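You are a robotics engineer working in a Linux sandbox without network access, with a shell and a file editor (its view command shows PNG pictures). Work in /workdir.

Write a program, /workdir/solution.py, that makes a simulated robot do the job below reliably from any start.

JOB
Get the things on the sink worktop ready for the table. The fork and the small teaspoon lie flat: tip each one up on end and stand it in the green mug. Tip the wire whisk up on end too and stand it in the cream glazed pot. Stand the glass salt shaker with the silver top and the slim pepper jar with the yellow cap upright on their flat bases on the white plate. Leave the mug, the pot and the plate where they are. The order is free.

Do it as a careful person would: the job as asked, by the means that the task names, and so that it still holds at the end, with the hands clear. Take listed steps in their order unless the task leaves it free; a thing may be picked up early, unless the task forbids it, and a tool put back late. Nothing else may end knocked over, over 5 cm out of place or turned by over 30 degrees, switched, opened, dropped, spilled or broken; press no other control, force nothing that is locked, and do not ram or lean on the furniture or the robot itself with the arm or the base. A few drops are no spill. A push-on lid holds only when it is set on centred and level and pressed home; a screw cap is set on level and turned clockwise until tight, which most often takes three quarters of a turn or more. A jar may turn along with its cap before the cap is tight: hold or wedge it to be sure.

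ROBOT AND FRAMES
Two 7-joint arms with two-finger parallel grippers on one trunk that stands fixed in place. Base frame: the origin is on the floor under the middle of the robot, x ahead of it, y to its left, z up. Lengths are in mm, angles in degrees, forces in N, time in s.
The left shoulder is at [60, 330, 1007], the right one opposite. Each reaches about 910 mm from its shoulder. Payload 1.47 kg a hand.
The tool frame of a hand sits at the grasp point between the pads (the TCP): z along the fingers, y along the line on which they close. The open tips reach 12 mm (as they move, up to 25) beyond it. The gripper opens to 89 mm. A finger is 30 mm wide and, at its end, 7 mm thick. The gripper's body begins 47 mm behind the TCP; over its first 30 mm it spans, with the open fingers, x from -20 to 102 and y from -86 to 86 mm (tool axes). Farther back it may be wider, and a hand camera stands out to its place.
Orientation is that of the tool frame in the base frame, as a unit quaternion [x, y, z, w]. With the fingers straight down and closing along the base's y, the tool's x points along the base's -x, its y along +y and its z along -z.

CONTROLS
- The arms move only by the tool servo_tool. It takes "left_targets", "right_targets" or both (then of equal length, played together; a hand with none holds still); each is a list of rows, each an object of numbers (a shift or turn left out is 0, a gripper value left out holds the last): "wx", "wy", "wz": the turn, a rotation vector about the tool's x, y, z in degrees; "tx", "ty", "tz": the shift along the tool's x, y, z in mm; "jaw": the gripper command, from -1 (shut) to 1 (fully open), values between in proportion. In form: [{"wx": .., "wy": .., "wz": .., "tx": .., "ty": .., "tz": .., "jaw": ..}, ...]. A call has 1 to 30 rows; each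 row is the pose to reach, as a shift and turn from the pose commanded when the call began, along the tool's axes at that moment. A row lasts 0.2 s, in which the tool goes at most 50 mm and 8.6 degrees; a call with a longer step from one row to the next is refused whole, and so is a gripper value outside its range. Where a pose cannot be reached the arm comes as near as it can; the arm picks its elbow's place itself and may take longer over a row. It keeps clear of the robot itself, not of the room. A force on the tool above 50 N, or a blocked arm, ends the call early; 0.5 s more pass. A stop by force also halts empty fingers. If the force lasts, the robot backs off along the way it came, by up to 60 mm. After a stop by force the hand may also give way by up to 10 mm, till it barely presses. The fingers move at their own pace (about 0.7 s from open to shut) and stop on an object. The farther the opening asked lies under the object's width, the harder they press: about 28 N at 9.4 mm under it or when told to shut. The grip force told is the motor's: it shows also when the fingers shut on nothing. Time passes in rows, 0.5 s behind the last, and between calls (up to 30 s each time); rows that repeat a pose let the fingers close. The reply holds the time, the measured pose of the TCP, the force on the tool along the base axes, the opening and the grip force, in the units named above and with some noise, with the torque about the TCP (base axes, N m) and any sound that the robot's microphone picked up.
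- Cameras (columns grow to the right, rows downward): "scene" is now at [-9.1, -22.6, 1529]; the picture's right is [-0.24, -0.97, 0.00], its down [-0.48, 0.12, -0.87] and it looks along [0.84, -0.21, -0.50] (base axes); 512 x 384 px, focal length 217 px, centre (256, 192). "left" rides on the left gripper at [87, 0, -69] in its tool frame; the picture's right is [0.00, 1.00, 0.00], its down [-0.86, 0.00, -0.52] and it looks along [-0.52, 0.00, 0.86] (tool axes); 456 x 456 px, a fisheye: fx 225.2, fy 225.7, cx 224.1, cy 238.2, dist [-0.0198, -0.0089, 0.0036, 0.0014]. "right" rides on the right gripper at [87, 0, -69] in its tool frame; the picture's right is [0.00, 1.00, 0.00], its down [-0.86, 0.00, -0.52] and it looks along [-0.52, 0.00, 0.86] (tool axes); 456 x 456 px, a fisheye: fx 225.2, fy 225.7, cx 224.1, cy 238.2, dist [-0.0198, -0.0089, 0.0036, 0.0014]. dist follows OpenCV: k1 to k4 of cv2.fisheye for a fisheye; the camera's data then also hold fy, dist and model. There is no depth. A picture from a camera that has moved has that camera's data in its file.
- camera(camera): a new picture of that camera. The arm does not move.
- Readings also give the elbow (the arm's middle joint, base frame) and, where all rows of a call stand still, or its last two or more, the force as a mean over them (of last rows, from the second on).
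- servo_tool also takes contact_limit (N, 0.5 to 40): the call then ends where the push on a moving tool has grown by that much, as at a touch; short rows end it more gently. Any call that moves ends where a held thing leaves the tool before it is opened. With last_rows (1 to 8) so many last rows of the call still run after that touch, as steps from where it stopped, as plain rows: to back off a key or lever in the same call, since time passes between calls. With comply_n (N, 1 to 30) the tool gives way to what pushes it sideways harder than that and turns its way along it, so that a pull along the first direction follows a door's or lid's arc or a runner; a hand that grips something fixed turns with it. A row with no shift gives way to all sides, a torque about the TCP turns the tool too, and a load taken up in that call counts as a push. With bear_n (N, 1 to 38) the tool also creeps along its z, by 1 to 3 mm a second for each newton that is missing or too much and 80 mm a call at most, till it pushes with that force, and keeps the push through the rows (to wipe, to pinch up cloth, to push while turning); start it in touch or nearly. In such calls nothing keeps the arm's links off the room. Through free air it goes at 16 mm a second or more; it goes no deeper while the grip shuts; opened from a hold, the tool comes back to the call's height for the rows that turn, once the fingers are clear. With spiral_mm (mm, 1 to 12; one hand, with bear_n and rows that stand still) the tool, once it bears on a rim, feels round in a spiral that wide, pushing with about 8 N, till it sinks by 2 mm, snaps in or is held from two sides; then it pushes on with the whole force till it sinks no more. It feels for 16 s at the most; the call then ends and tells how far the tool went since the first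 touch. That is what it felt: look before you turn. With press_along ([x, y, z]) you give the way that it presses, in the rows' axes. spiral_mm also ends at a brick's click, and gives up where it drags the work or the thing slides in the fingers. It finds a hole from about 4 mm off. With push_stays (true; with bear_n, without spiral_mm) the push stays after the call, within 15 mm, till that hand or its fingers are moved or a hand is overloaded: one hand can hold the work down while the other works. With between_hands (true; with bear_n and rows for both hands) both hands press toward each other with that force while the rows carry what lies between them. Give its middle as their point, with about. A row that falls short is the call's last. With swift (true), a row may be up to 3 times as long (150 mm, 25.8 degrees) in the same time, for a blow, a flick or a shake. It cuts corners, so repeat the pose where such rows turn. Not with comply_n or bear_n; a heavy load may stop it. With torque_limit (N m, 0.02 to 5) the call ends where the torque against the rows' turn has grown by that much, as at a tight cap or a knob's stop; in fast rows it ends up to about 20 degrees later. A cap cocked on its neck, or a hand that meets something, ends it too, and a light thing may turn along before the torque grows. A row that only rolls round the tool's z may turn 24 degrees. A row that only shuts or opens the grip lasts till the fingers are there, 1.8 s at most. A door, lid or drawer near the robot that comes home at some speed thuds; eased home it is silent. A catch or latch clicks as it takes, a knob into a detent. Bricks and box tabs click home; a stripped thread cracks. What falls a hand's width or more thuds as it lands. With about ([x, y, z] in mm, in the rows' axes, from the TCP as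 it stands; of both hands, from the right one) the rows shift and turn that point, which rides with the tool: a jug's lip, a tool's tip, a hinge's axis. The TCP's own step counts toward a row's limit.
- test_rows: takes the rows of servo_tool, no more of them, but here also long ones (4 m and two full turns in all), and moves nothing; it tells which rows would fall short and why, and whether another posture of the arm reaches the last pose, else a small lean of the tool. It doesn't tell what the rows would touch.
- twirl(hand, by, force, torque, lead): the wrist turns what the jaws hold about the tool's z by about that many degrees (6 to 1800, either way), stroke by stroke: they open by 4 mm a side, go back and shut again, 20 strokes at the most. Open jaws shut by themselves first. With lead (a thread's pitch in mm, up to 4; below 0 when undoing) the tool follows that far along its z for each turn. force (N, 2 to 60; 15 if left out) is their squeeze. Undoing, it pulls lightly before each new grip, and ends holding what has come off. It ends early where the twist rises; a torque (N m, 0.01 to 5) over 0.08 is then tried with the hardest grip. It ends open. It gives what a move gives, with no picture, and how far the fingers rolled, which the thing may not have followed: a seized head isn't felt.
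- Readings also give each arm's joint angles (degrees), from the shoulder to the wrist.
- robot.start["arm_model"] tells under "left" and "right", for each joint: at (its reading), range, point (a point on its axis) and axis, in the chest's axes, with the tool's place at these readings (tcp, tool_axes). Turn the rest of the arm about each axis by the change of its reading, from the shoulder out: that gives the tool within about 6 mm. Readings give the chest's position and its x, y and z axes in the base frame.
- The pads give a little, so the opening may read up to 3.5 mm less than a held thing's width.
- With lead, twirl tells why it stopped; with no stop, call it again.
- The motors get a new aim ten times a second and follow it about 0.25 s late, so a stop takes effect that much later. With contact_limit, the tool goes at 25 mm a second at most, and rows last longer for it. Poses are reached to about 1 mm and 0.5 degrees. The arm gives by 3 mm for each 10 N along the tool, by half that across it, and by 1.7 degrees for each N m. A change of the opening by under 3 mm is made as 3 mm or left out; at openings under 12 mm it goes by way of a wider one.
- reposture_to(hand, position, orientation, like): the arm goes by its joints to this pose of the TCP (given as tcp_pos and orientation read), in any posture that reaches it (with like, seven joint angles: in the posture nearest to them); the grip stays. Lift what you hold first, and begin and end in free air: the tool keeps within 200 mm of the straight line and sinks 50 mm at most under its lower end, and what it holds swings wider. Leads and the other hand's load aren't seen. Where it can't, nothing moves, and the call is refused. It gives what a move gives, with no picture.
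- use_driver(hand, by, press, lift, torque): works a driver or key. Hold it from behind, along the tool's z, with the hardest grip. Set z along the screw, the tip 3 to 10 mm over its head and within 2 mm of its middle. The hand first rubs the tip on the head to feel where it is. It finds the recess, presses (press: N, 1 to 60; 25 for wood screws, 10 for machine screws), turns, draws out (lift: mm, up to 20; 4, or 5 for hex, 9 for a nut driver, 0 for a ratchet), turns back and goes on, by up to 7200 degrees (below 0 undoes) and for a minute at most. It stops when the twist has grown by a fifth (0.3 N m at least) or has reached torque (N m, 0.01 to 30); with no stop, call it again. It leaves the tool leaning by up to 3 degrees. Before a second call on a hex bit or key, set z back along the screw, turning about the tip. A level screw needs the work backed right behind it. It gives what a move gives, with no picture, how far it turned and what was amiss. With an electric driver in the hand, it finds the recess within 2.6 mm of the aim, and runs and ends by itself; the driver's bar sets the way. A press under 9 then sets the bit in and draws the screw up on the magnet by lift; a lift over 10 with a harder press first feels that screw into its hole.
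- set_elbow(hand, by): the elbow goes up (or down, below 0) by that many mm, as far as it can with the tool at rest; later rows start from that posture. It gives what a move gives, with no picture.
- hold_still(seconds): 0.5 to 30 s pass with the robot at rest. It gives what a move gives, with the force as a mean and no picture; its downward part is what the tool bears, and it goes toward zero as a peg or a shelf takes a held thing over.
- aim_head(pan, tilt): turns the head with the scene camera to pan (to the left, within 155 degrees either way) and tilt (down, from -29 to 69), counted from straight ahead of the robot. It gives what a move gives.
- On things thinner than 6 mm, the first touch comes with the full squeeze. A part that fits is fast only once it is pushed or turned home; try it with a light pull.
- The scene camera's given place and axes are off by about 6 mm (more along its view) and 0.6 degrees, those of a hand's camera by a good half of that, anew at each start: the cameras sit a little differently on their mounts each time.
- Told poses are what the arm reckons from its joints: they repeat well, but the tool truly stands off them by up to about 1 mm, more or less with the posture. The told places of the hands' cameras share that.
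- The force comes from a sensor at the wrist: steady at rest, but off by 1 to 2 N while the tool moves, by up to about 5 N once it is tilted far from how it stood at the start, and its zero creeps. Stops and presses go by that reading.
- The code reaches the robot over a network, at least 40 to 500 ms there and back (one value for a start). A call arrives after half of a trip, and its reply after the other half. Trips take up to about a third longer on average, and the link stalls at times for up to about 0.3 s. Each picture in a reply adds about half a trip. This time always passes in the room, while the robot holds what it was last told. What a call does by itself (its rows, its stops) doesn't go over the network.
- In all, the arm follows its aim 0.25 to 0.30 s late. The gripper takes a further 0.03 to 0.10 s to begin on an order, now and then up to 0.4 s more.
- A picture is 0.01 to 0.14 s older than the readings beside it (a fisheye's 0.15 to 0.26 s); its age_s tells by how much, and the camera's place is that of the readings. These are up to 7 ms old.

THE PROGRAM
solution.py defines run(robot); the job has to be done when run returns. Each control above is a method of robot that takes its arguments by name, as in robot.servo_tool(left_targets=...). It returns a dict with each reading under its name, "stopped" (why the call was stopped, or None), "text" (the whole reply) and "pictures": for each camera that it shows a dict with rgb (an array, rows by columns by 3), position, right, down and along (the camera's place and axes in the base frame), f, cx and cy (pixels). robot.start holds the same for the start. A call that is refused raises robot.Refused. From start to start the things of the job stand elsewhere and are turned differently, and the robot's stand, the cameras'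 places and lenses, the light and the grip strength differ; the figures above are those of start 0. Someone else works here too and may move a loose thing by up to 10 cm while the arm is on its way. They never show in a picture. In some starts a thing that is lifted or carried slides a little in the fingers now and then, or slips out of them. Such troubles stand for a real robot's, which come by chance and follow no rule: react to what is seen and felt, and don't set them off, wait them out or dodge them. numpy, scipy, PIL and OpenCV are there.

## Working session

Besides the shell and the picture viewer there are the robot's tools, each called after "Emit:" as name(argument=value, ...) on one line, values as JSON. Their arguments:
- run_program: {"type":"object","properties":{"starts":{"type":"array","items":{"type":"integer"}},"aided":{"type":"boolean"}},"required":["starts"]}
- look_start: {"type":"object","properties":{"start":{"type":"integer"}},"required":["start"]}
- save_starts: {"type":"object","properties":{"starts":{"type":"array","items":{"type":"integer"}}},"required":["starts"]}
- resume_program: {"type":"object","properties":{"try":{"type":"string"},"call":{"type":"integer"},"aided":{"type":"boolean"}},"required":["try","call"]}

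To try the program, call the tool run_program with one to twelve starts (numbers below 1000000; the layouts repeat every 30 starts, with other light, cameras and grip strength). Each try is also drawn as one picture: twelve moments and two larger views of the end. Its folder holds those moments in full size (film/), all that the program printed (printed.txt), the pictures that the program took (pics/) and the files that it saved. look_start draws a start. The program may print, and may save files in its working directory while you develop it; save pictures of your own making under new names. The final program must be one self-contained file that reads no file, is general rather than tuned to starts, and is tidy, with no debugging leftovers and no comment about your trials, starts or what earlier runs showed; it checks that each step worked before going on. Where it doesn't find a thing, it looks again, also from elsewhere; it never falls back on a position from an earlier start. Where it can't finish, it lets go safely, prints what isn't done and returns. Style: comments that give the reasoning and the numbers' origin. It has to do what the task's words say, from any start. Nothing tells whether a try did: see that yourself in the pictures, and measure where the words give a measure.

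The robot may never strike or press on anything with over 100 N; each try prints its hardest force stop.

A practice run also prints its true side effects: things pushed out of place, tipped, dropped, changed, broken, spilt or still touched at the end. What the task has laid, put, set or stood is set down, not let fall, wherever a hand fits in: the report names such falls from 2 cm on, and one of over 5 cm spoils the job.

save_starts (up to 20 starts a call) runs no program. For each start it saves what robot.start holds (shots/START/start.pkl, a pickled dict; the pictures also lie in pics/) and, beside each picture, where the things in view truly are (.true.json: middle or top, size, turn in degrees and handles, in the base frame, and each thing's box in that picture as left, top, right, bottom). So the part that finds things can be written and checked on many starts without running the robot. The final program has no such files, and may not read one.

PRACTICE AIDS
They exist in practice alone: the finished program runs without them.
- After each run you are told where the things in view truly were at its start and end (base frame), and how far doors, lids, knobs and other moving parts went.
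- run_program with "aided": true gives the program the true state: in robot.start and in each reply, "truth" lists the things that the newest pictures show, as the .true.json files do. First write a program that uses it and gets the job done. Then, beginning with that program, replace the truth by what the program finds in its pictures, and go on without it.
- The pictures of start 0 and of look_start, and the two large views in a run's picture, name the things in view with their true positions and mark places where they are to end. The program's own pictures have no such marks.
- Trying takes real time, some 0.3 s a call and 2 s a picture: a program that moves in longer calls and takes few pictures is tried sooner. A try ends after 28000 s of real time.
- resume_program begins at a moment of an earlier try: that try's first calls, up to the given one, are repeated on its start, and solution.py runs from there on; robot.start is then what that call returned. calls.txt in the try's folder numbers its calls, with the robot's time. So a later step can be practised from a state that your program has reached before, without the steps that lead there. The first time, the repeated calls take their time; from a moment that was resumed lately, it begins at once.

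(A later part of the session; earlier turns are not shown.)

```bash
cd /workdir; cat src/55_views* src/60_see* src/65_match*
```

```text
# --------------------------------------------------------------------------- choosing views

CAMERA = np.array([87.0, 0, -69])    # a hand's camera in the tool frame
SIGHT = unit([-0.3, 0, 0.95])        # the middle of that part of its picture which the gripper leaves free


def viewpoints(scene, hand, start, point, distance, slant, shunned, target):
    """(cost, posture), best first, from which a hand sees a point at about `slant` from the vertical.

    Views from the directions of the `shunned` points count as poor ones. Only the things in `target` may be in the way.
    """
    yaw, tilt, reach = grid(np.radians(np.arange(0, 360, 20)), np.radians(np.arange(-87, 55, 10)), [1.0, 1.2, 1.5])
    rot = hand_turn(yaw, tilt)
    sight = rot @ SIGHT
    eyes = point - (distance * reach)[:, None] * sight
    tools = pose(eyes - rot @ CAMERA, rot)
    cost = ((np.arccos(-sight[:, 2]) - slant) / np.radians(22)) ** 2 + 3 * (reach - 1)
    for eye in shunned:
        cost += 2.5 * np.exp(-(1 - sight @ unit(point - eye)) / 0.1)
    line = point + np.linspace(0.15, 1, 10)[:, None] * (eyes - point)[:, None]
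    if POT in scene.vessels:
        cost += 0.1 * np.clip(20 - scene.room(hand, without=target).clearance(line, 0.0, top=False), 0, 40)
    body = scene.body(hand, OPEN)
    # The hand stays higher than a shaker, in case that one is not where it is believed to be.
    lowest = (carried(tools, body.hand[:, :3])[..., 2] - body.hand[:, 3]).min(1)
    cost += 100 * ((lowest < TOP + 115) | (body.hand_clearance(tools) < 20))
    live = np.flatnonzero(cost < min(cost.min() + 6, 100))
    index, q, awkward = good_postures(body, tools[live], keep=2, step=10.0)
    cost = cost[live[index]] + awkward + 0.2 * np.linalg.norm(q - start, axis=1)
    return [(cost[k], q[k]) for k in np.argsort(cost)[:4]]




# --------------------------------------------------------------------------- pictures

SIZE = 520        # pictures are redrawn in stereographic projection, which is quick to compute and keeps angles
FOCAL = 450.0     # twice the cameras' focal length keeps their resolution
BINS = 12         # edge directions
PIXELS = np.float32(np.dstack(np.indices((SIZE, SIZE))[::-1]))
PLANE = (PIXELS - SIZE / 2) / FOCAL
RAYS = unit(np.dstack([2 * PLANE, 1 - (PLANE ** 2).sum(-1)]))


def blur(image, sigma):
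    return cv2.GaussianBlur(image, (0, 0), sigma)


class View:
    """A picture with its camera's pose, reduced to its edges."""

    def __init__(self, picture, eye=None):
        self.eye = np.array(picture["position"], float) if eye is None else eye
        self.axes = np.array([picture["right"], picture["down"], picture["along"]], float)
        angle = np.arccos(RAYS[..., 2])
        if picture.get("model") == "fisheye":
            radius = angle * np.polyval([*picture["dist"][::-1], 1], angle ** 2)
        else:
            radius = np.tan(np.minimum(angle, 1.3))
        source = unit(PLANE) * radius[..., None] * [picture["f"], picture.get("fy", picture["f"])]
        source = np.float32(source + [picture["cx"], picture["cy"]])
        self.rgb = cv2.remap(np.float32(picture["rgb"]), source, None, cv2.INTER_CUBIC, borderMode=cv2.BORDER_REPLICATE)
        # The fisheye's round field ends at about 63 degrees.
        self.free = (angle < 1.07) & (source > 0).all(-1) & (source < np.array(picture["rgb"].shape[1::-1]) - 1).all(-1)
        self._evidence = {}

    def hide_balls(self, centres, radii):
        to = centres - self.eye
        limit = np.cos(np.arcsin(np.minimum(radii / np.linalg.norm(to, axis=1), 1)))
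        self.free &= (np.float32(RAYS) @ np.float32(self.axes @ unit(to).T) < limit).all(-1)

    def hide_gripper(self, tool, width):
        """Leaves out the hand's own fingers, and all that lies behind the front edge of the gripper's body."""
        fingers = hand_balls(width)[len(BODY_BALLS):]
        self.hide_balls(carried(tool, fingers[:, :3]), fingers[:, 3] + 3)
        edge = carried(tool, np.array([[31.0, 0, -46]]))[0]
        self.free &= RAYS @ self.axes @ np.cross(tool[:3, 1], edge - self.eye) > 0

    def project(self, points):
        d = (np.float32(points) - np.float32(self.eye)) @ np.float32(self.axes.T)
        scale = FOCAL / (np.sqrt(np.einsum("...i,...i", d, d)) + d[..., 2] + 1e-3)
        return d[..., :2] * scale[..., None] + SIZE / 2

    def at_height(self, z):
        """Where each pixel's ray comes down to a height; rays that do not go down end far away."""
        rays = RAYS @ self.axes
        return self.eye + rays * (z - self.eye[2]) / np.minimum(rays[..., 2:], -1e-3)

    @cached_property
    def edges(self):
        """The crests of the colour gradient, as a strength from 0 to 1 for each direction."""
        smooth = blur(self.rgb, 0.8)
        gx, gy = (cv2.Sobel(smooth, cv2.CV_32F, *order, scale=1 / 8) for order in ((1, 0), (0, 1)))
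        a, b = blur((gx * gx - gy * gy).mean(-1), 0.7), blur((2 * gx * gy).mean(-1), 0.7)
        slope, normal = np.sqrt(np.hypot(a, b)), np.arctan2(b, a) / 2
        step = np.dstack([np.cos(normal), np.sin(normal)])
        beside = [cv2.remap(slope, PIXELS + k * step, None, cv2.INTER_LINEAR) for k in (1, -1, 3, -3)]
        # Blurred reflections in the worktop are steep too, but have no crest that stands out.
        height = (slope >= np.maximum(*beside[:2])) * np.maximum(slope - np.minimum(*beside[2:]), 0)
        grain = np.percentile(slope[self.free & (smooth.min(-1) < 250)], 25)
        strength = self.free * height ** 4 / (height ** 4 + (2 * grain + 0.6) ** 4)
        off = normal[..., None] + np.pi / 2 - np.float32(np.arange(BINS) * np.pi / BINS)
        return np.float32(strength[..., None] * np.exp(-(np.sin(off) / 0.33) ** 2))

    def sample(self, image, points):
        """An image's values where points appear; 0 where they are out of sight."""
        column, row = np.moveaxis(np.clip(self.project(points) + 0.5, 0, SIZE - 1).astype(np.int32), -1, 0)
        return image[row, column] * self.free[row, column]

    @cached_property
    def yellow(self):
        """The fence's brown has far less green in it than the jar's cap, and the floor far more blue."""
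        red, green, blue = np.moveaxis(blur(self.rgb, 1.0) + 8, -1, 0)
        return ramp((green / red - 0.68) / 0.12) * ramp(((green - blue) / green - 0.33) / 0.17)

    def evidence(self, sigma):
        """For each pixel and direction, what speaks for an outline passing there, give or take sigma pixels."""
        level = max(round(2 * np.log2(sigma)), 0)
        if level not in self._evidence:
            sigma = 2 ** (level / 2)
            near = np.minimum(blur(self.edges, sigma) * 3 * sigma, 1)     # a blurred line peaks at 0.4 / sigma
            # An edge counts for little where such edges are all about, and a missing one where glare hides it.
            small = cv2.resize(near, None, fx=0.25, fy=0.25, interpolation=cv2.INTER_AREA)
            clutter = cv2.resize(blur(small, 3 + sigma), (SIZE, SIZE))
            glare = blur(np.float32(self.rgb.min(-1) > 244), 2)[..., None]
            self._evidence[level] = np.float16(near * (1 - clutter) - 0.3 * (1 - 0.7 * glare))
        return self._evidence[level]


# --------------------------------------------------------------------------- matching outlines

class Outline:
    """The lines along which a picture should show a thing's edges, as strokes of rows; a row begins with x, y, z."""

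    fine = 2.0     # mm by which an edge may lie off its place: about the error of the outlines and of a camera's mount
    sure = 0.13    # a mean evidence that chance does not reach: it stays under 0.1, and a true fit has 0.15 to 0.6

    def __init__(self, strokes, middle, radius):
        self.strokes, self.middle, self.radius = [np.array(stroke, float) for stroke in strokes], middle, radius

    def rows(self, spacing):
        """Evenly spaced rows, and which of them are joined to the next."""
        rows, joined = [], []
        for stroke in self.strokes:
            at = np.r_[0, np.cumsum(np.linalg.norm(np.diff(stroke[:, :3], axis=0), axis=1))]
            t = np.linspace(0, at[-1], int(at[-1] / spacing + 2.5))
            rows.append(np.stack([np.interp(t, at, column) for column in stroke.T], -1))
            joined.append(t < t[-1])
        return np.float32(np.vstack(rows)), np.flatnonzero(np.concatenate(joined))

    def trace(self, rows, frames, eye):
        """Where the rows lie for each frame, and which of them show from the eye."""
        return carried(frames, rows), np.ones((len(frames), len(rows)), bool)


class Flat(Outline):
    """Cutlery shows both its edges and the end of its handle; a fork also the gaps between its tines."""

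    def __init__(self, item, tines=None):
        x, width = item.profile[:, 0], item.profile[:, 1:2]
        edges = [item.centre_line(x) + share * width * EY for share in (1, -1, 0.35, -0.35)]
        strokes = edges[:2] + [[edges[0][0], edges[1][0]]] + [edge[x >= tines] for edge in edges[2:] if tines]
        super().__init__(strokes, item.centre_line(0), np.ptp(item.ends) / 2)


class Round(Outline):
    """A solid of revolution, by (height, radius) along an axis from its foot.

    It shows the flanks of its walls, the near half of `rings`, the far side of rings `inside` it, and
    the whole of a ring round a face that looks at the camera: `tops` look up the axis, `bases` down.
    """

    def __init__(self, walls, rings=(), tops=(), bases=(), inside=(), item=None):
        self.foot, self.up = (np.zeros(3), EZ) if item is None else (item.foot, item.up)
        strokes = []
        for face, span, circles in ((0, 180, rings), (1, 180, tops), (-1, 180, bases), (1, 80, inside)):
            angle = np.radians(180 + np.linspace(-span, span, 41))
            for height, radius in circles:     # a row is x, y, z, radius, slope, flank, face
                strokes.append(np.c_[heading(angle) * radius + height * EZ, np.tile([radius, 0, 0, face], (41, 1))])
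        for wall in walls:
            for (z0, r0), (z1, r1) in zip(wall[:-1], wall[1:]):
                slope = (r1 - r0) / (z1 - z0)
                strokes += [[(0, 0, z0, r0, slope, flank, 0), (0, 0, z1, r1, slope, flank, 0)] for flank in (1, -1)]
        height, radius = np.vstack(strokes).max(0)[2:4]
        super().__init__(strokes, self.foot + self.up * height / 2, np.hypot(height / 2, radius))

    def trace(self, rows, frames, eye):
        x, y, z, radius, slope, flank, face = rows.T
        foot, up = carried(frames, np.float32(self.foot[None])), (frames[:, :3, :3] @ np.float32(self.up))[:, None]
        height = ((eye - foot) * up).sum(-1)
        out = eye - foot - height[..., None] * up
        far = np.linalg.norm(out, axis=-1) + 1e-3
        out = out / far[..., None]
        # The cosine of the angle round the axis at which the wall turns away from the camera.
        limit = (radius + slope * (height - z)) / far
        cos = np.clip(limit, -1, 1)
        x, y = np.where(flank, radius * cos, x), np.where(flank, radius * flank * np.sqrt(1 - cos * cos), y)
        shown = np.where(flank, np.abs(limit) < 1, (x > limit * radius) | (face * (height - z) > 0))
        return foot + np.stack([x, y, z + 0 * x], -1) @ np.concatenate([out, np.cross(up, out), up], 1), shown


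# Each line is where edges gather when many pictures of the thing are laid over each other.
OUTLINES = {
    MUG: Round([[(0, 38.5), (65, 39.5), (78, 42)]], rings=[(2, 38)], tops=[(80, 43), (80, 39)]),
    POT: Round([[(0, 75), (95, 98), (180, 100)], [(190, 107), (212, 107)]], rings=[(3, 74), (215, 93)],
               tops=[(211, 107)], inside=[(186, 88)]),
    PLATE: Round([], tops=[(19.5, 100)]),
    SPOON: Flat(SPOON),
    FORK: Flat(FORK, tines=50),
    WHISK: Round([[(7, 13), (25, 24), (50, 27), (75, 24), (105, 17), (135, 8), (163, 4)], [(164, 10.3), (278, 10.3)]],
                 rings=[(164, 10.3)], tops=[(278, 10.3)], item=WHISK),
    SALT: Round([[(0, 18), (30, 18), (50, 16), (78, 16)]], rings=[(50, 16), (66, 15.5)], tops=[(77, 15.5)],
                bases=[(0, 18)], item=SALT),
    PEPPER: Round([[(3, 21.3), (72, 21.3)], [(85, 19), (103, 19)]], rings=[(71, 20.5), (85, 19.3)], tops=[(103, 18.3)],
                  bases=[(3, 20)], item=PEPPER),
}
# The pot's edges are rounded and faint; in return, so long an outline hardly fits by chance.
OUTLINES[POT].fine, OUTLINES[POT].sure = 4.0, 0.09


def match(view, free, outline, frames, tolerance):
    """For each frame: the evidence summed along the outline, its length in sight, and its whole length (pixels)."""
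    rows, joined = outline.rows(2.5 * tolerance + 2)
    frames, eye = np.float32(frames), np.float32(view.eye)
    middles = carried(frames, np.float32(outline.middle[None]))[:, 0]
    distance = np.linalg.norm(middles - eye, axis=1)
    off_centre = np.linalg.norm(view.project(middles) - SIZE / 2, axis=1)
    live = np.flatnonzero(off_centre < SIZE / 2 + 0.3 * FOCAL * outline.radius / distance)
    sums = np.zeros((3, len(frames)))
    if len(live) == 0:
        return sums
    evidence = view.evidence(tolerance * FOCAL / 2 / np.percentile(distance[live], 30)).ravel()
    for part in np.array_split(live, len(live) * len(rows) // 60000 + 1):
        points, shown = outline.trace(rows, frames[part], eye)
        pixels = view.project(points)
        a, step = pixels[:, joined], pixels[:, joined + 1] - pixels[:, joined]
        column, row = np.moveaxis(np.clip(a + step / 2 + 0.5, 0, SIZE - 1).astype(np.int32), -1, 0)
        direction = (np.arctan2(step[..., 1], step[..., 0]) * (BINS / np.pi) + (2 * BINS + 0.5)).astype(np.int32) % BINS
        length = np.sqrt(step[..., 0] ** 2 + step[..., 1] ** 2) * (shown[:, joined] & shown[:, joined + 1])
        index = row * SIZE + column
        seen = length * free.ravel()[index]
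        sums[:, part] = (seen * evidence[index * BINS + direction]).sum(1), seen.sum(1), length.sum(1)
    return sums


def climb(score, values, steps, rounds):
    """Moves each row of parameters uphill, by ever smaller steps."""
    moves = np.stack(grid(*[(0, -1, 1)] * len(steps)), -1)
    moves = moves[np.abs(moves).sum(1) <= 3 - (len(steps) > 3)] * steps
    for _ in range(rounds):
        trials = values[:, None] + moves
        scores = score(trials.reshape(-1, len(steps))).reshape(len(values), -1)
        values, moves = trials[np.arange(len(values)), scores.argmax(1)], moves / 1.6
    return values, scores.max(1)


def search(score, values, steps, coarse, fine):
    """The best few distinct parameters, from a grid with these steps; score takes parameters and a tolerance."""
    steps = np.array(steps, float)
    values = values[np.argsort(-score(values, coarse))[:200]]
    values, scores = climb(lambda v: score(v, (coarse + fine) / 2), values, steps / 2, 2)
    best = []
    for row in values[np.argsort(-scores)]:
        if len(best) < 8 and all(np.abs((row - other) / steps).max() > 0.7 for other in best):
            best.append(row)
    values, scores = climb(lambda v: score(v, fine), np.array(best), steps / 3, 3)
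    return values[np.argsort(-scores)]
```

```bash
cd /workdir; cat src/70_find*
```

```text
# --------------------------------------------------------------------------- finding things

# The edge of a wide open finger against the room, in the tool frame, as the hand's own camera sees it.
FINGER = np.array([(15.7, 53, -25), (15.7, 51.5, 10), (15.7, 44.5, 10.5), (-14.3, 44, 10.7), (-12, 44, -27)])


def find_mount(picture, tool):
    """Where a hand's camera really sits, which may be 10 mm off its told place. The open fingers show it to 1 mm."""
    view, fingers = View(picture), Outline([FINGER, FINGER * [1, -1, 1]], np.zeros(3), 60)

    def score(offsets, tolerance):
        evidence, _, whole = match(view, view.free, fingers, shifted(tool, -offsets @ tool[:3, :3].T), tolerance)
        return evidence / whole

    best = search(score, np.stack(grid(*[np.arange(-14, 15, 2.0)] * 3), -1), (2, 2, 2), 1.5, 0.6)[:1]
    told = (np.array(picture["position"]) - tool[:3, 3]) @ tool[:3, :3]
    return told + best[0] * (score(best, 0.6)[0] > 0.25)     # a true fit has about 0.4


def find_worktop(views, near=None):
    """The worktop's frame, from its three free edges: the steel is paler than all that lies beyond them."""
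    along, across = np.arange(20, 1100, 40.0), np.arange(15, DEPTH, 20.0)
    edge = np.vstack([np.c_[0 * along, along], np.c_[0 * along + DEPTH, along], np.c_[across, 0 * across]])
    inward = np.repeat([EX, -EX, EY], [len(along), len(along), len(across)], 0)
    edge = np.c_[edge, 0 * edge[:, 0]] - [DEPTH / 2, FREE_LENGTH / 2, 0]
    pale = [np.log(blur(view.rgb, 0.7).min(-1).clip(0) + 20) for view in views]

    def score(values, tolerance):
        frames, total = np.float32(lying(values[:, :2], values[:, 2])), 0
        for view, image in zip(views, pale):
            inner, outer = (view.sample(image, carried(frames, np.float32(edge + side * tolerance * inward))) for side in (1, -1))
            total = total + (np.tanh((inner - outer) / 0.4) * (inner * outer > 0)).mean(-1)
        return total

    if near is None:    # the robot stands about square to it, with the middle of the free part in reach
        yaws = np.radians(np.add.outer([0, 90, 180, 270], [-3, 0, 3])).ravel()
        values = np.stack(grid(np.arange(450, 950, 20.0), np.arange(-450, 450, 20.0), yaws), -1)
    else:
        middle = carried(near, np.array([[DEPTH / 2, FREE_LENGTH / 2, 0]]))[0]
        values = np.array([[middle[0], middle[1], np.arctan2(near[1, 0], near[0, 0])]])
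    best = search(score, values, (20, 20, 0.05), 20, 7 if near is None else 4)[0]
    frame = lying(best[:2], best[2]) @ pose([-DEPTH / 2, -FREE_LENGTH / 2, 0], np.eye(3))
    return frame, score(best[None], 7)[0] / len(views)


def open_area(view, known):
    """The part of a view that the `known` things leave free."""
    covered = np.zeros((SIZE, SIZE), np.uint8)
    for thing, frame in known.items():
        outline = OUTLINES[thing]
        to = carried(frame, outline.middle[None])[0] - view.eye
        if unit(to) @ view.axes[2] < 0.2:
            continue
        if thing in VESSELS:
            pieces = outline.trace(outline.rows(10)[0], np.float32(frame[None]), np.float32(view.eye))[0]
        else:
            rings = carried(frame, thing.skin()).reshape(40, -1, 3)
            pieces = [rings[k:k + 4].reshape(-1, 3) for k in range(0, 39, 3)]
        for piece in pieces:
            hull = cv2.convexHull(np.int32(view.project(piece).round()))
            cv2.polylines(covered, [hull], True, 1, int(6 * FOCAL / np.linalg.norm(to)) + 3)    # 6 mm to each side
            if thing is not PLATE:     # things may be on the plate or in front of it
                cv2.fillConvexPoly(covered, hull, 1)
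    return view.free & (covered == 0)


class Rating:
    """How well a view shows a thing in given frames, leaving out what the `known` things cover."""

    def __init__(self, scene, thing, view, known):
        self.thing, self.view = thing, view
        ground = view.at_height(TOP)
        # The worktop's own edge would pass for a handle or a flank. It is known to 3 mm and two thirds of a degree.
        inside = Room(scene.worktop).on_top(ground) / (3 + 0.012 * np.linalg.norm(ground - view.eye, axis=-1).clip(0, 900))
        free = open_area(view, known)
        self.free = {False: free & (inside > 1), True: free & (np.abs(inside) > 1)}     # by whether the thing stands

    def __call__(self, frames, tolerance):
        """The mean evidence along the outline, and the share of the outline that is in sight."""
        thing, view = self.thing, self.view
        upright = thing in VESSELS or is_upright(thing, frames[0])
        evidence, seen, whole = match(view, self.free[upright], OUTLINES[thing], frames, tolerance)
        if thing in (SALT, PEPPER):
            yellow = view.sample(view.yellow, carried(frames, thing.centre_line([thing.ends[0] + 8])))[:, 0]
            evidence = evidence + seen * (0.15 * (yellow - 0.6) if thing is PEPPER else -0.3 * yellow)
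        # An outline of few pixels says less, since it fits by chance more easily.
        return np.array([evidence, seen]) / np.maximum(whole, 250)


def resting(scene, thing, values):
    """Frames on the worktop or the plate, from rows of x, y and, for a thing that lies, its yaw."""
    if thing in VESSELS:
        return lying(values, 0.0)
    z = scene.ground(values[:, :2])[:, None]
    return lying(values[:, :2], values[:, 2], z) if values.shape[1] == 3 else standing(thing, values, 0.0, z)


def values_of(thing, frame):
    if thing in VESSELS:
        return frame[:2, 3]
    if is_upright(thing, frame):
        return foot_of(thing, frame)[:2]
    return np.r_[frame[:2, 3], np.arctan2(frame[1, 0], frame[0, 0])]


class Fit:
    """A thing fitted to each view by itself, within about 10 mm: the cameras' mounts are off, each in its own way."""

    def __init__(self, scene, ratings, values):
        thing, fits, rated = ratings[0].thing, [], []
        fine = OUTLINES[thing].fine
        for rating in ratings:
            fit = climb(lambda v: rating(resting(scene, thing, v), fine)[0], values[None],
                        np.array([4, 4, 0.04])[:len(values)], 4)[0]
            fits.append(fit[0])
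            rated.append(rating(resting(scene, thing, fit), fine)[:, 0])
        scores, seen = np.array(rated).T
        distances = [np.linalg.norm(rating.view.eye - np.r_[values[:2], TOP]) for rating in ratings]
        self.values = np.average(fits, 0, np.maximum(scores, 1e-3) ** 2 / np.square(distances))
        self.frame = resting(scene, thing, self.values[None])[0]
        self.total, self.quality, self.seen = scores.sum(), scores.max(), seen.max()

    def is_bare(self):
        """Most of the outline's place is in sight, and nothing shows there."""
        return self.seen > 0.7 and self.quality < 0


def seek(scene, ratings, around=None):
    """The best fit of a thing at rest: anywhere, or as far `around` a point as someone may have moved it."""
    thing, span = ratings[0].thing, np.arange(4, 700, 9.0)
    spots = scene.spot(*grid(span, span))
    spots = spots[Room(scene.worktop).on_top(spots) > 0, :2]
    if around is not None:
        spots = spots[np.argsort(np.linalg.norm(spots - around, axis=1))[:700]]     # a circle of 135 mm
    index, yaw = grid(np.arange(len(spots)), np.radians(np.arange(0, 360, 9)))

    def best_of(values):
        found = search(lambda v, tolerance: sum(rating(resting(scene, thing, v), tolerance)[0] for rating in ratings),
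                       values, (9, 9, 0.16)[:values.shape[1]], 5.5, OUTLINES[thing].fine)
        return max((Fit(scene, ratings, row) for row in found[:5]), key=lambda fit: fit.total)

    if thing in (SPOON, FORK, WHISK):
        return best_of(np.c_[spots[index], yaw])
    fit = best_of(spots)
    # From one side a standing shaker also passes for a lying one, so that is asked only if it seems not to stand.
    if thing in ITEMS and fit.quality < OUTLINES[thing].sure:
        fit = max(fit, best_of(np.c_[spots[index], yaw]), key=lambda either: either.total)
    return fit


def stray(thing, a, b):
    """How far a thing's ends lie apart in two frames."""
    ends = np.zeros((1, 3)) if thing in VESSELS else thing.centre_line(thing.ends)
    return np.linalg.norm(carried(a, ends) - carried(b, ends), axis=1).max()


def rate(scene, thing, views):
    """A small thing's outline also fits part of a large one, but not the other way round; so those are left out."""
    known = {other: scene.frame_of(other) for other in BY_SIZE[:BY_SIZE.index(thing)] if scene.sightings[other]}
    return [Rating(scene, thing, view, known) for view in views]


def update(scene, thing, views, margin=0.03):
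    """Brings a thing's place up to date; another place has to fit better than the believed one by `margin`."""
    ratings = rate(scene, thing, views)
    old, count, sure = scene.frame_of(thing), scene.sightings[thing], OUTLINES[thing].sure
    if count == 0:
        fit = seek(scene, ratings)
        if fit.quality > sure:
            scene.note(thing, fit.frame, 1)
        return
    values = values_of(thing, old)
    stay, fit = Fit(scene, ratings, values), seek(scene, ratings, values[:2])
    if fit.quality > sure and fit.total > stay.total + margin:
        scene.note(thing, fit.frame, count + 1 if stray(thing, fit.frame, old) < 15 else 1)
    elif stay.quality > sure / 2:     # at one given place, chance fits far worse than in a whole search
        scene.note(thing, resting(scene, thing, (values + stay.values)[None] / 2)[0], count + 1)
    elif stay.is_bare():
        scene.sightings[thing] = 0


def observe(scene, view, wanted, margin=0.03):
    """Updates the wanted thing. Others that should be in plain sight but are not become doubtful."""
    for thing in BY_SIZE:
        if thing is wanted:
            update(scene, thing, [view], margin)
        elif scene.sightings[thing] > 1 and (thing not in scene.placed or thing.stands):
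            frame = scene.frame_of(thing)
            to = frame[:3, 3] - view.eye
            # From farther off or flatter, the mount's error shifts a thing by more than a fit makes up for.
            if np.linalg.norm(to) < 400 and unit(to)[2] < -0.65:
                if Fit(scene, rate(scene, thing, [view]), values_of(thing, frame)).is_bare():
                    scene.sightings[thing] = 1


def has_moved(scene, vessel, views):
    """Whether views from afar, which are good to 20 mm, clearly show a vessel elsewhere; that place is then noted."""
    ratings, xy = rate(scene, vessel, views), scene.vessels[vessel]
    stay, fit = Fit(scene, ratings, xy), seek(scene, ratings, xy)
    moved = fit.quality > OUTLINES[vessel].sure and fit.total > stay.total + 0.15 and np.linalg.norm(fit.values - xy) > 25
    if moved:
        scene.note(vessel, fit.frame, 1)
    return moved


def pot_is_filled(xy, view):
    """The empty pot is an even brown inside. The whisk mirrors that, but here and there also the greenish rim."""
    mouth = view.free
    for height, radius in ((POT.rim, 81), (TOP + 186, 77)):     # 11 mm inside both ends of the rim's inner face
        mouth = mouth & (np.linalg.norm(view.at_height(height)[..., :2] - xy, axis=-1) < radius)
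    red, green, _ = (blur(view.rgb, 1.0) + 8)[mouth].T
    # The wall's own green share varies by up to 0.07; the whisk raises it further in 1 to 15 % of the mouth.
    return mouth.sum() > 2000 and np.mean(green / red > np.median(green / red) + 0.085) > 0.003


class Sunk(Outline):
    """The outline of a piece of cutlery without the part that the mug's wall hides."""

    def __init__(self, item, xy):
        self.vessel, self.xy, self.whole = item.vessel, np.float32(xy), OUTLINES[item]
        super().__init__(self.whole.strokes, self.whole.middle, self.whole.radius)

    def trace(self, rows, frames, eye):
        points, shown = self.whole.trace(rows, frames, eye)
        below = self.vessel.rim - points[..., 2]
        crossing = points[..., :2] + (below / (eye[2] - points[..., 2]))[..., None] * (eye[:2] - points[..., :2])
        return points, shown & ((below < 0) | (np.linalg.norm(crossing - self.xy, axis=-1) < self.vessel.inner - 4))


def leaning(item, xy, values):
    """Frames of a utensil that rests against its vessel's rim.

    A row gives the direction of that place on the rim, how far the foot is set back from the middle,
    aside and off the floor, and the turn about its own length.
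    """
    vessel, (toward, back, aside, up, roll) = item.vessel, values.T
    foot = -back[:, None] * heading(toward) + aside[:, None] * heading(toward + np.pi / 2) + (vessel.floor + up)[:, None] * EZ
    line = unit(vessel.inner * heading(toward) + vessel.rim * EZ - foot)
    rot = turn(EZ, np.arctan2(line[:, 1], line[:, 0])) @ turn(EY, np.arccos(line[:, 2])) @ erect(item, roll)
    return pose(foot + np.r_[xy, 0] - apply(rot, item.foot), rot)


def seek_inside(scene, item, views, known):
    """The best frame for a utensil in its vessel, and the mean evidence for it in the views."""
    xy, size = scene.vessels[item.vessel], item.vessel.inner
    outline, free = Sunk(item, xy), [open_area(view, known) for view in views]

    def score(values, tolerance):
        sums = [match(view, area, outline, leaning(item, xy, values), tolerance) for view, area in zip(views, free)]
        each = [evidence / np.maximum(whole, 150) for evidence, _, whole in sums]
        # A line of the floor or the sink may fit in one view, but hardly in all.
        return (np.mean(each, 0) + np.min(each, 0)) / 2

    values = np.stack(grid(np.radians(np.arange(0, 360, 6)), size * np.linspace(-0.1, 0.7, 5),
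                           size * np.linspace(-0.5, 0.5, 5), [-4, 10], np.arange(6) * np.pi / 3), -1)
    best = search(score, values, (0.1, size / 4, size / 4, 12, 1), 5, 2.5)[:1]
    return leaning(item, xy, best)[0], score(best, 2.5)[0]
```

```bash
cd /workdir; cat src/80_job*
```

```text
# --------------------------------------------------------------------------- moving about and looking

class Scout:
    """Moves the empty hands, one at a time, and keeps the scene up to date."""

    def __init__(self, rig):
        self.rig = rig
        self.scene = Scene(self.worktop(), rig.arms)
        self.busy = None      # the hand that is away from its parking place
        self.eyes = {thing: [] for thing in BY_SIZE}     # from where each thing has been looked at
        self.unfound = set()

    def worktop(self):
        views = [self.rig.view(camera, picture) for camera, picture in self.rig.now["pictures"].items()]
        for pan in (0, -35, 35, None):
            frame, contrast = find_worktop(views)
            if contrast > 0.2:      # half of what its edges show in plain view
                return frame
            if pan is not None:
                self.rig.robot.aim_head(pan=pan, tilt=40)
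                views = [*views[-2:], self.rig.view("scene")]
        raise Setback("the worktop is not to be seen")

    def go(self, hand, goal, width=OPEN):
        """Takes one arm to a posture, with the other one parked."""
        if self.busy not in (None, hand):
            self.park(self.busy)
        self.busy = hand
        self.move(hand, goal, width)

    def move(self, hand, goal, width):
        rig = self.rig
        if rig.width(hand) > width + 5:
            rig.jaws(hand, width)
        body = self.scene.body(hand, rig.width(hand), other=rig.joints(other_hand(hand)))
        way = find_route(body, rig.joints(hand), goal)
        if way is None:
            raise Setback(f"no clear way for the {hand} arm")
        rig.travel(hand, body, way)
        if rig.width(hand) < width - 5:
            rig.jaws(hand, width)

    def park(self, hand):
        self.move(hand, self.scene.parked[hand], OPEN)
        self.busy = None

    def withdraw(self, hand, released=None):
        """Lifts the hand out from among the things as far as the arm can; from a `released` one it also draws back."""
        rig, tool = self.rig, self.rig.tool(hand)
        body = self.scene.body(hand, rig.width(hand), without=[released])
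        for length in (1.5 * HOVER, HOVER, HOVER / 2, HOVER / 4):
            for way in (unit(EZ - tool[:3, 2]), EZ) if released else (EZ,):
                line = shifted(tool, np.linspace(0, length, 6)[:, None] * way)
                gap = body.hand_clearance(line, touching=True)
                free = way is EZ or gap.min() > min(gap[0] - 1, CLEAR)
                if free and body.can_follow(rig.joints(hand), line[-1]) is not None:
                    rig.line(hand, line[-1])
                    return

    def look(self, point, distance, shunned=(), target=()):
        """A view of a point from whichever hand sees it best, or None; a slant keeps the steel's glare out of it."""
        choices = []
        for hand in HANDS:
            found = viewpoints(self.scene, hand, self.rig.joints(hand), point, distance, np.radians(33), shunned, target)
            choices += [(cost + 0.7 * (hand != self.busy), hand, q) for cost, q in found]
        for _, hand, q in sorted(choices, key=lambda choice: choice[0]):
            try:
                self.go(hand, q)
                return self.rig.view(hand)
            except Setback as setback:
                print(setback)
        return None

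    def survey(self):
        """Four views that cover the free part of the worktop, the left ones first."""
        scene = self.scene
        spots = scene.spot([150, 150, 460, 460], [160, 460, 460, 160])
        spots = spots[np.argsort(-spots[:, 1].round(-2), kind="stable")]
        views = [view for spot in spots if (view := self.look(spot, 360))]
        if not views:
            raise Setback("no view of the worktop is to be had")
        scene.worktop = find_worktop(views, scene.worktop)[0]
        for thing in BY_SIZE:
            update(scene, thing, views)

    def look_for(self, thing, point, distance, memory):
        """Looks at a point from another side than the last `memory` views that were taken for this thing."""
        if view := self.look(point, distance, self.eyes[thing][-memory:], [thing]):
            self.eyes[thing].append(view.eye)
            observe(self.scene, view, thing)

    def confirm(self, thing):
        """Looks at a thing's believed place, from a new side each time, until two views agree."""
        scene, outline, misses = self.scene, OUTLINES[thing], 0
        for _ in range(5):
            if scene.frame_of(thing) is None or scene.sightings[thing] >= 2 or misses == 2:
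                break
            self.look_for(thing, carried(scene.frame_of(thing), outline.middle[None])[0], 170 + outline.radius, 4)
            misses += scene.sightings[thing] == 0
        return scene.sightings[thing] >= 2

    def locate(self, thing):
        """Makes sure of a thing's place, if need be by going over the whole worktop from close by."""
        scene = self.scene
        spots = scene.spot(*grid([110, 310, 510], [110, 310, 510]))
        # A thing is sought round its last place; one not yet seen, among the other loose things.
        frames = [*scene.items.values(), scene.worktop] if scene.frame_of(thing) is None else [scene.frame_of(thing)]
        near = np.median(frames, 0)[:3, 3]
        found = self.confirm(thing)
        for spot in spots[np.argsort(np.linalg.norm(spots - near, axis=1))]:
            if found:
                break
            self.look_for(thing, spot, 270, 10)
            found = scene.sightings[thing] > 0 and self.confirm(thing)
        self.unfound = self.unfound - {thing} if found else self.unfound | {thing}
        return found

    def look_inside(self, item):
        """Looks into a utensil's vessel from two sides, and from two more if that does not show it there."""
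        scene, vessel, eyes = self.scene, item.vessel, []
        inside = [other for other in BY_SIZE if other in scene.placed and other.vessel is vessel]
        for _ in range(2):
            views = []
            for _ in range(2):
                if view := self.look(np.r_[scene.vessels[vessel], vessel.rim], 260, eyes[-2:], [vessel, *inside]):
                    views.append(view)
                    eyes.append(view.eye)
            if len(views) < 2:
                continue
            update(scene, vessel, views)
            if vessel is MUG:
                known = {}
                for other in inside:
                    frame, evidence = seek_inside(scene, other, views, known)
                    if evidence > 0.11:      # chance reaches 0.1
                        known[other] = frame
                        scene.note(other, frame, 2)
            elif all(pot_is_filled(scene.vessels[POT], view) for view in views):
                scene.sightings[item] = 2
            if scene.sightings[item] >= 2:
                return True
        return False


# --------------------------------------------------------------------------- the job

EMPTY = 1.2     # shut jaws read 0; a teaspoon that has rolled onto its edge still reads 2 mm
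TRIES = 8       # for each thing


class Job:
    def __init__(self, rig):
        self.rig, self.scout = rig, Scout(rig)
        self.scene = self.scout.scene
        self.tries = dict.fromkeys(ITEMS, 0)

    def look_again(self, item, hand, margin):
        """Takes a picture on the way to a thing; if that or one beside it is not where it was, the try ends."""
        scene, before = self.scene, dict(self.scene.sightings)
        observe(scene, self.rig.view(hand), item, margin)
        for thing in BY_SIZE:
            if scene.sightings[thing] < 2 <= before[thing]:
                raise Setback(f"the {thing.name} is not where it was")

    def aim(self, item, plan):
        """Hovers over the thing and looks again; returns its frame and the way that carries it to over its place."""
        rig, scene, hand, visit = self.rig, self.scene, plan.hand, plan.take
        self.scout.go(hand, visit.q, opening_for(item))
        for width in (OPEN, 70.0):     # wide open, the fingers hide less
            if width > rig.width(hand) + 5 and scene.body(hand, width).hand_clearance(visit.above) > 5:
                rig.jaws(hand, width)
        self.look_again(item, hand, 0.03)
        frame = scene.items[item]
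        if is_upright(item, frame):
            frame = shifted(visit.frame, foot_of(item, frame) - foot_of(item, visit.frame))
        tool = frame @ plan.grip
        if visit.body.hand_clearance(tool, touching=True) < 0:
            raise Setback(f"there is no room for this grip on the {item.name}")
        q = visit.body.can_follow(rig.joints(hand), shifted(tool, HOVER * EZ), tool)
        carry = None if q is None else plan_carry(scene, item, plan.grip, frame, q, plan.put)
        if carry is None:
            raise Setback(f"the arm cannot carry the {item.name} from this posture")
        return frame, carry[1]

    def take(self, item, hand, tool):
        """Comes down round the thing and shuts the hand on it."""
        rig = self.rig
        rig.jaws(hand, opening_for(item))
        rig.line(hand, shifted(tool, HOVER * EZ))
        # A shaker topples under less force than can be felt, so the eye checks on it all the way down.
        for height in (50, 25, 0) if item.stands else (0 if item.round else 7,):
            if rig.line(hand, shifted(tool, height * EZ), touch=6):
                raise Setback(f"the fingers met something over the {item.name}")
            if height == 7:     # a flat handle is pinched with the tips just off the worktop, which is found by touch
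                rig.line(hand, shifted(tool, -4 * EZ), step=2, touch=4)
                rig.line(hand, shifted(rig.tool(hand), -0.7 * EZ))
            self.look_again(item, hand, 0.06)
        rig.jaws(hand, 0)
        if not max(EMPTY, (item.thick - 6) * item.round) < rig.width(hand) < item.thick + 5:
            rig.jaws(hand, opening_for(item))
            raise Setback(f"the fingers did not get the {item.name}")

    def carry(self, item, plan, way):
        """Takes the held thing along the way. Returns the poses passed, and by how much they were raised."""
        rig, hand = self.rig, plan.hand
        rows = as_rows([rig.tool(hand), *way], CARRY_STEP)
        feet = foot_of(item, rows @ np.linalg.inv(plan.grip))
        # A shaker that has slid down in the fingers would drag the plate along. Its neck is thinner, which
        # shows in the opening; so near the plate the opening is read after every row.
        near = np.linalg.norm(feet[:, :2] - self.scene.vessels.get(PLATE, np.inf), axis=1) < PLATE.outer + 50
        held, raised, done = rig.width(hand), 0.0, 0
        for end in [*np.flatnonzero(near[:-1] & item.stands) + 1, len(rows)]:
            if rig.glide(hand, shifted(rows[done:end], raised * EZ), step=CARRY_STEP + 1):
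                apart = np.linalg.norm(rows[done:end, :3, 3] - rig.tool(hand)[:3, 3], axis=1)
                return shifted(rows[:done + np.argmin(apart)], raised * EZ), None
            done = end
            if item.stands and not raised and abs(rig.width(hand) - held) > 1.2:
                raised = min(feet[:end, 2].max() - TOP, 35)     # 35 mm down, the fingers are at the cap's end
                rig.line(hand, shifted(rig.tool(hand), raised * EZ))
        return shifted(rows, raised * EZ), raised

    def is_there(self, vessel):
        """Whether a vessel still stands in its place. The held thing may hide it, but the idle hand sees it too."""
        if vessel is not None and has_moved(self.scene, vessel, [self.rig.view(hand) for hand in HANDS]):
            print(f"the {vessel.name} has been moved")
            return False
        return True

    def lower(self, item, plan, raised):
        """Lowers the held thing into its place; False if it meets something on the way."""
        rig, hand, goal = self.rig, plan.hand, plan.put.tool
        by_touch = item.stands or plan.vessel is None
        stopped = rig.line(hand, shifted(goal, 10 * by_touch * EZ), touch=4)
        if by_touch and not stopped:
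            rig.line(hand, shifted(goal, -10 * EZ), step=2, touch=3)
        # A fork may come to rest on the spoon's neck, up to 35 mm over the floor, and slides in from there.
        return rig.tool(hand)[2, 3] - goal[2, 3] < (raised + 22 if by_touch else 40)

    def let_go(self, hand, item):
        """Lowers the held thing where it is until it rests, and opens."""
        tool = self.rig.tool(hand)
        self.rig.line(hand, shifted(tool, (TOP - tool[2, 3]) * EZ), touch=4)
        self.rig.jaws(hand, opening_for(item))

    def bring_back(self, item, plan, tools):
        """Takes the held thing along these poses, higher where something now stands in the way, and sets it down."""
        frames = tools @ np.linalg.inv(plan.grip)
        frames = lifted(self.scene.terrain(item), item, plan.grip, frames, frames[:, 2, 3])
        self.rig.glide(plan.hand, frames @ plan.grip, step=CARRY_STEP)
        if self.rig.width(plan.hand) > EMPTY:
            self.let_go(plan.hand, item)

    def transfer(self, item, plan):
        """Carries out a plan. Whatever happens, the thing's new place is noted as one that has yet to be checked."""
        rig, scene, hand, visit = self.rig, self.scene, plan.hand, plan.put
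        frame, way = self.aim(item, plan)
        try:
            self.take(item, hand, frame @ plan.grip)
        except Setback:
            scene.sightings[item] = min(scene.sightings[item], 1)
            self.scout.withdraw(hand)
            raise
        passed, raised = self.carry(item, plan, way)
        arrived = (raised is not None and self.is_there(plan.vessel) and self.lower(item, plan, raised)
                   and self.is_there(plan.vessel))
        if rig.width(hand) <= EMPTY:
            print(f"the {item.name} slipped out")
        elif not arrived:
            print(f"the {item.name} is taken back")
            self.bring_back(item, plan, np.array([*passed[::-1], shifted(frame @ plan.grip, (raised or 0) * EZ)]))
        held = rig.tool(hand) @ np.linalg.inv(plan.grip)
        xy = carried(held, item.balls[:, :3]).mean(0)[:2]
        if arrived and rig.width(hand) > EMPTY:
            rig.jaws(hand, release_for(item))
            rig.line(hand, shifted(rig.tool(hand), visit.away[:3, 3] - visit.tool[:3, 3]), step=10)
        self.scout.withdraw(hand, item if arrived else None)
        if plan.vessel in (MUG, POT) and np.linalg.norm(xy - scene.vessels[plan.vessel]) < plan.vessel.outer + 70:
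            scene.placed.add(item)
            scene.items[item] = visit.frame
        else:
            scene.note(item, standing(item, xy) if item.stands else lying(xy, np.arctan2(held[1, 0], held[0, 0])), 0)
        for other in scene.placed:     # what was there before may have been knocked
            if other.vessel is plan.vessel:
                scene.sightings[other] = 1

    def check(self, item):
        """Makes sure that a utensil is in its vessel, or else finds where it lies."""
        scene, frame = self.scene, self.scene.items[item]
        if self.scout.look_inside(item):
            return
        scene.placed.discard(item)
        scene.note(item, lying(frame[:2, 3], 0.0), 0)
        if not self.scout.locate(item):
            print(f"the {item.name} is not to be made out in the {item.vessel.name}, but lies nowhere else on the worktop")
            scene.placed.add(item)
            scene.note(item, frame, 2)

    def take_stock(self):
        """Makes sure of every place that is in doubt, and of which shakers stand on the plate's flat middle."""
        scene = self.scene
        for thing in BY_SIZE * 2:     # the views for one thing may cast doubt on another
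            if scene.sightings[thing] < 2 and thing in scene.placed and not thing.stands:
                self.check(thing)
            elif scene.sightings[thing] < 2 and thing not in self.scout.unfound:
                self.scout.locate(thing)
        for item in (SALT, PEPPER):
            scene.placed.discard(item)
            if scene.sightings[item] >= 2 and is_upright(item, scene.items[item]):
                # 42 mm out, the base's edge is 5 mm up the plate's slope, which tilts it by 2 degrees.
                if np.linalg.norm(foot_of(item, scene.items[item])[:2] - scene.vessels.get(PLATE, np.inf)) < 42:
                    scene.placed.add(item)

    def handle(self, item):
        scene = self.scene
        scene.sightings[item.vessel] = min(scene.sightings[item.vessel], 1)     # it is looked at anew before each use
        for thing in (item.vessel, item):
            if not self.scout.locate(thing):
                self.tries[item] += TRIES // 2
                raise Setback(f"the {thing.name} is not to be seen")
        # After a failed try, chance has a say in the choice of the grip, so that the same try is not repeated.
        scene.whim = 0.5 * (self.tries[item] - 1)
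        plan = plan_transfer(scene, item) or plan_relay(scene, item)
        if plan is None:
            self.tries[item] += 1
            raise Setback(f"there is no way to move the {item.name}")
        self.transfer(item, plan)

    def do(self):
        for hand in HANDS[::-1]:
            self.scout.park(hand)
        self.scout.survey()
        self.take_stock()
        while left := [item for item in ITEMS if item not in self.scene.placed and self.tries[item] < TRIES]:
            item = min(left, key=lambda item: self.tries[item] // 2)     # after two tries the others come first
            self.tries[item] += 1
            try:
                self.handle(item)
            except Setback as setback:
                print(setback)
            self.take_stock()

    def finish(self):
        """Leaves both hands empty and clear."""
        hand = self.scout.busy
        if hand is not None:
            if self.rig.now[hand + "_finger_force"] > 5:
                self.let_go(hand, PEPPER)
                self.scout.withdraw(hand)
            self.scout.park(hand)


def run(robot):
    job = None
    try:
        job = Job(Rig(robot))
        try:
            job.do()
        finally:
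            job.finish()
    except (Setback, robot.Refused) as trouble:
        print(trouble)
    for item in ITEMS:
        if job is None or item not in job.scene.placed:
            print(f"Not done: the {item.name} does not stand {'on' if item.stands else 'in'} the {item.vessel.name}.")
```

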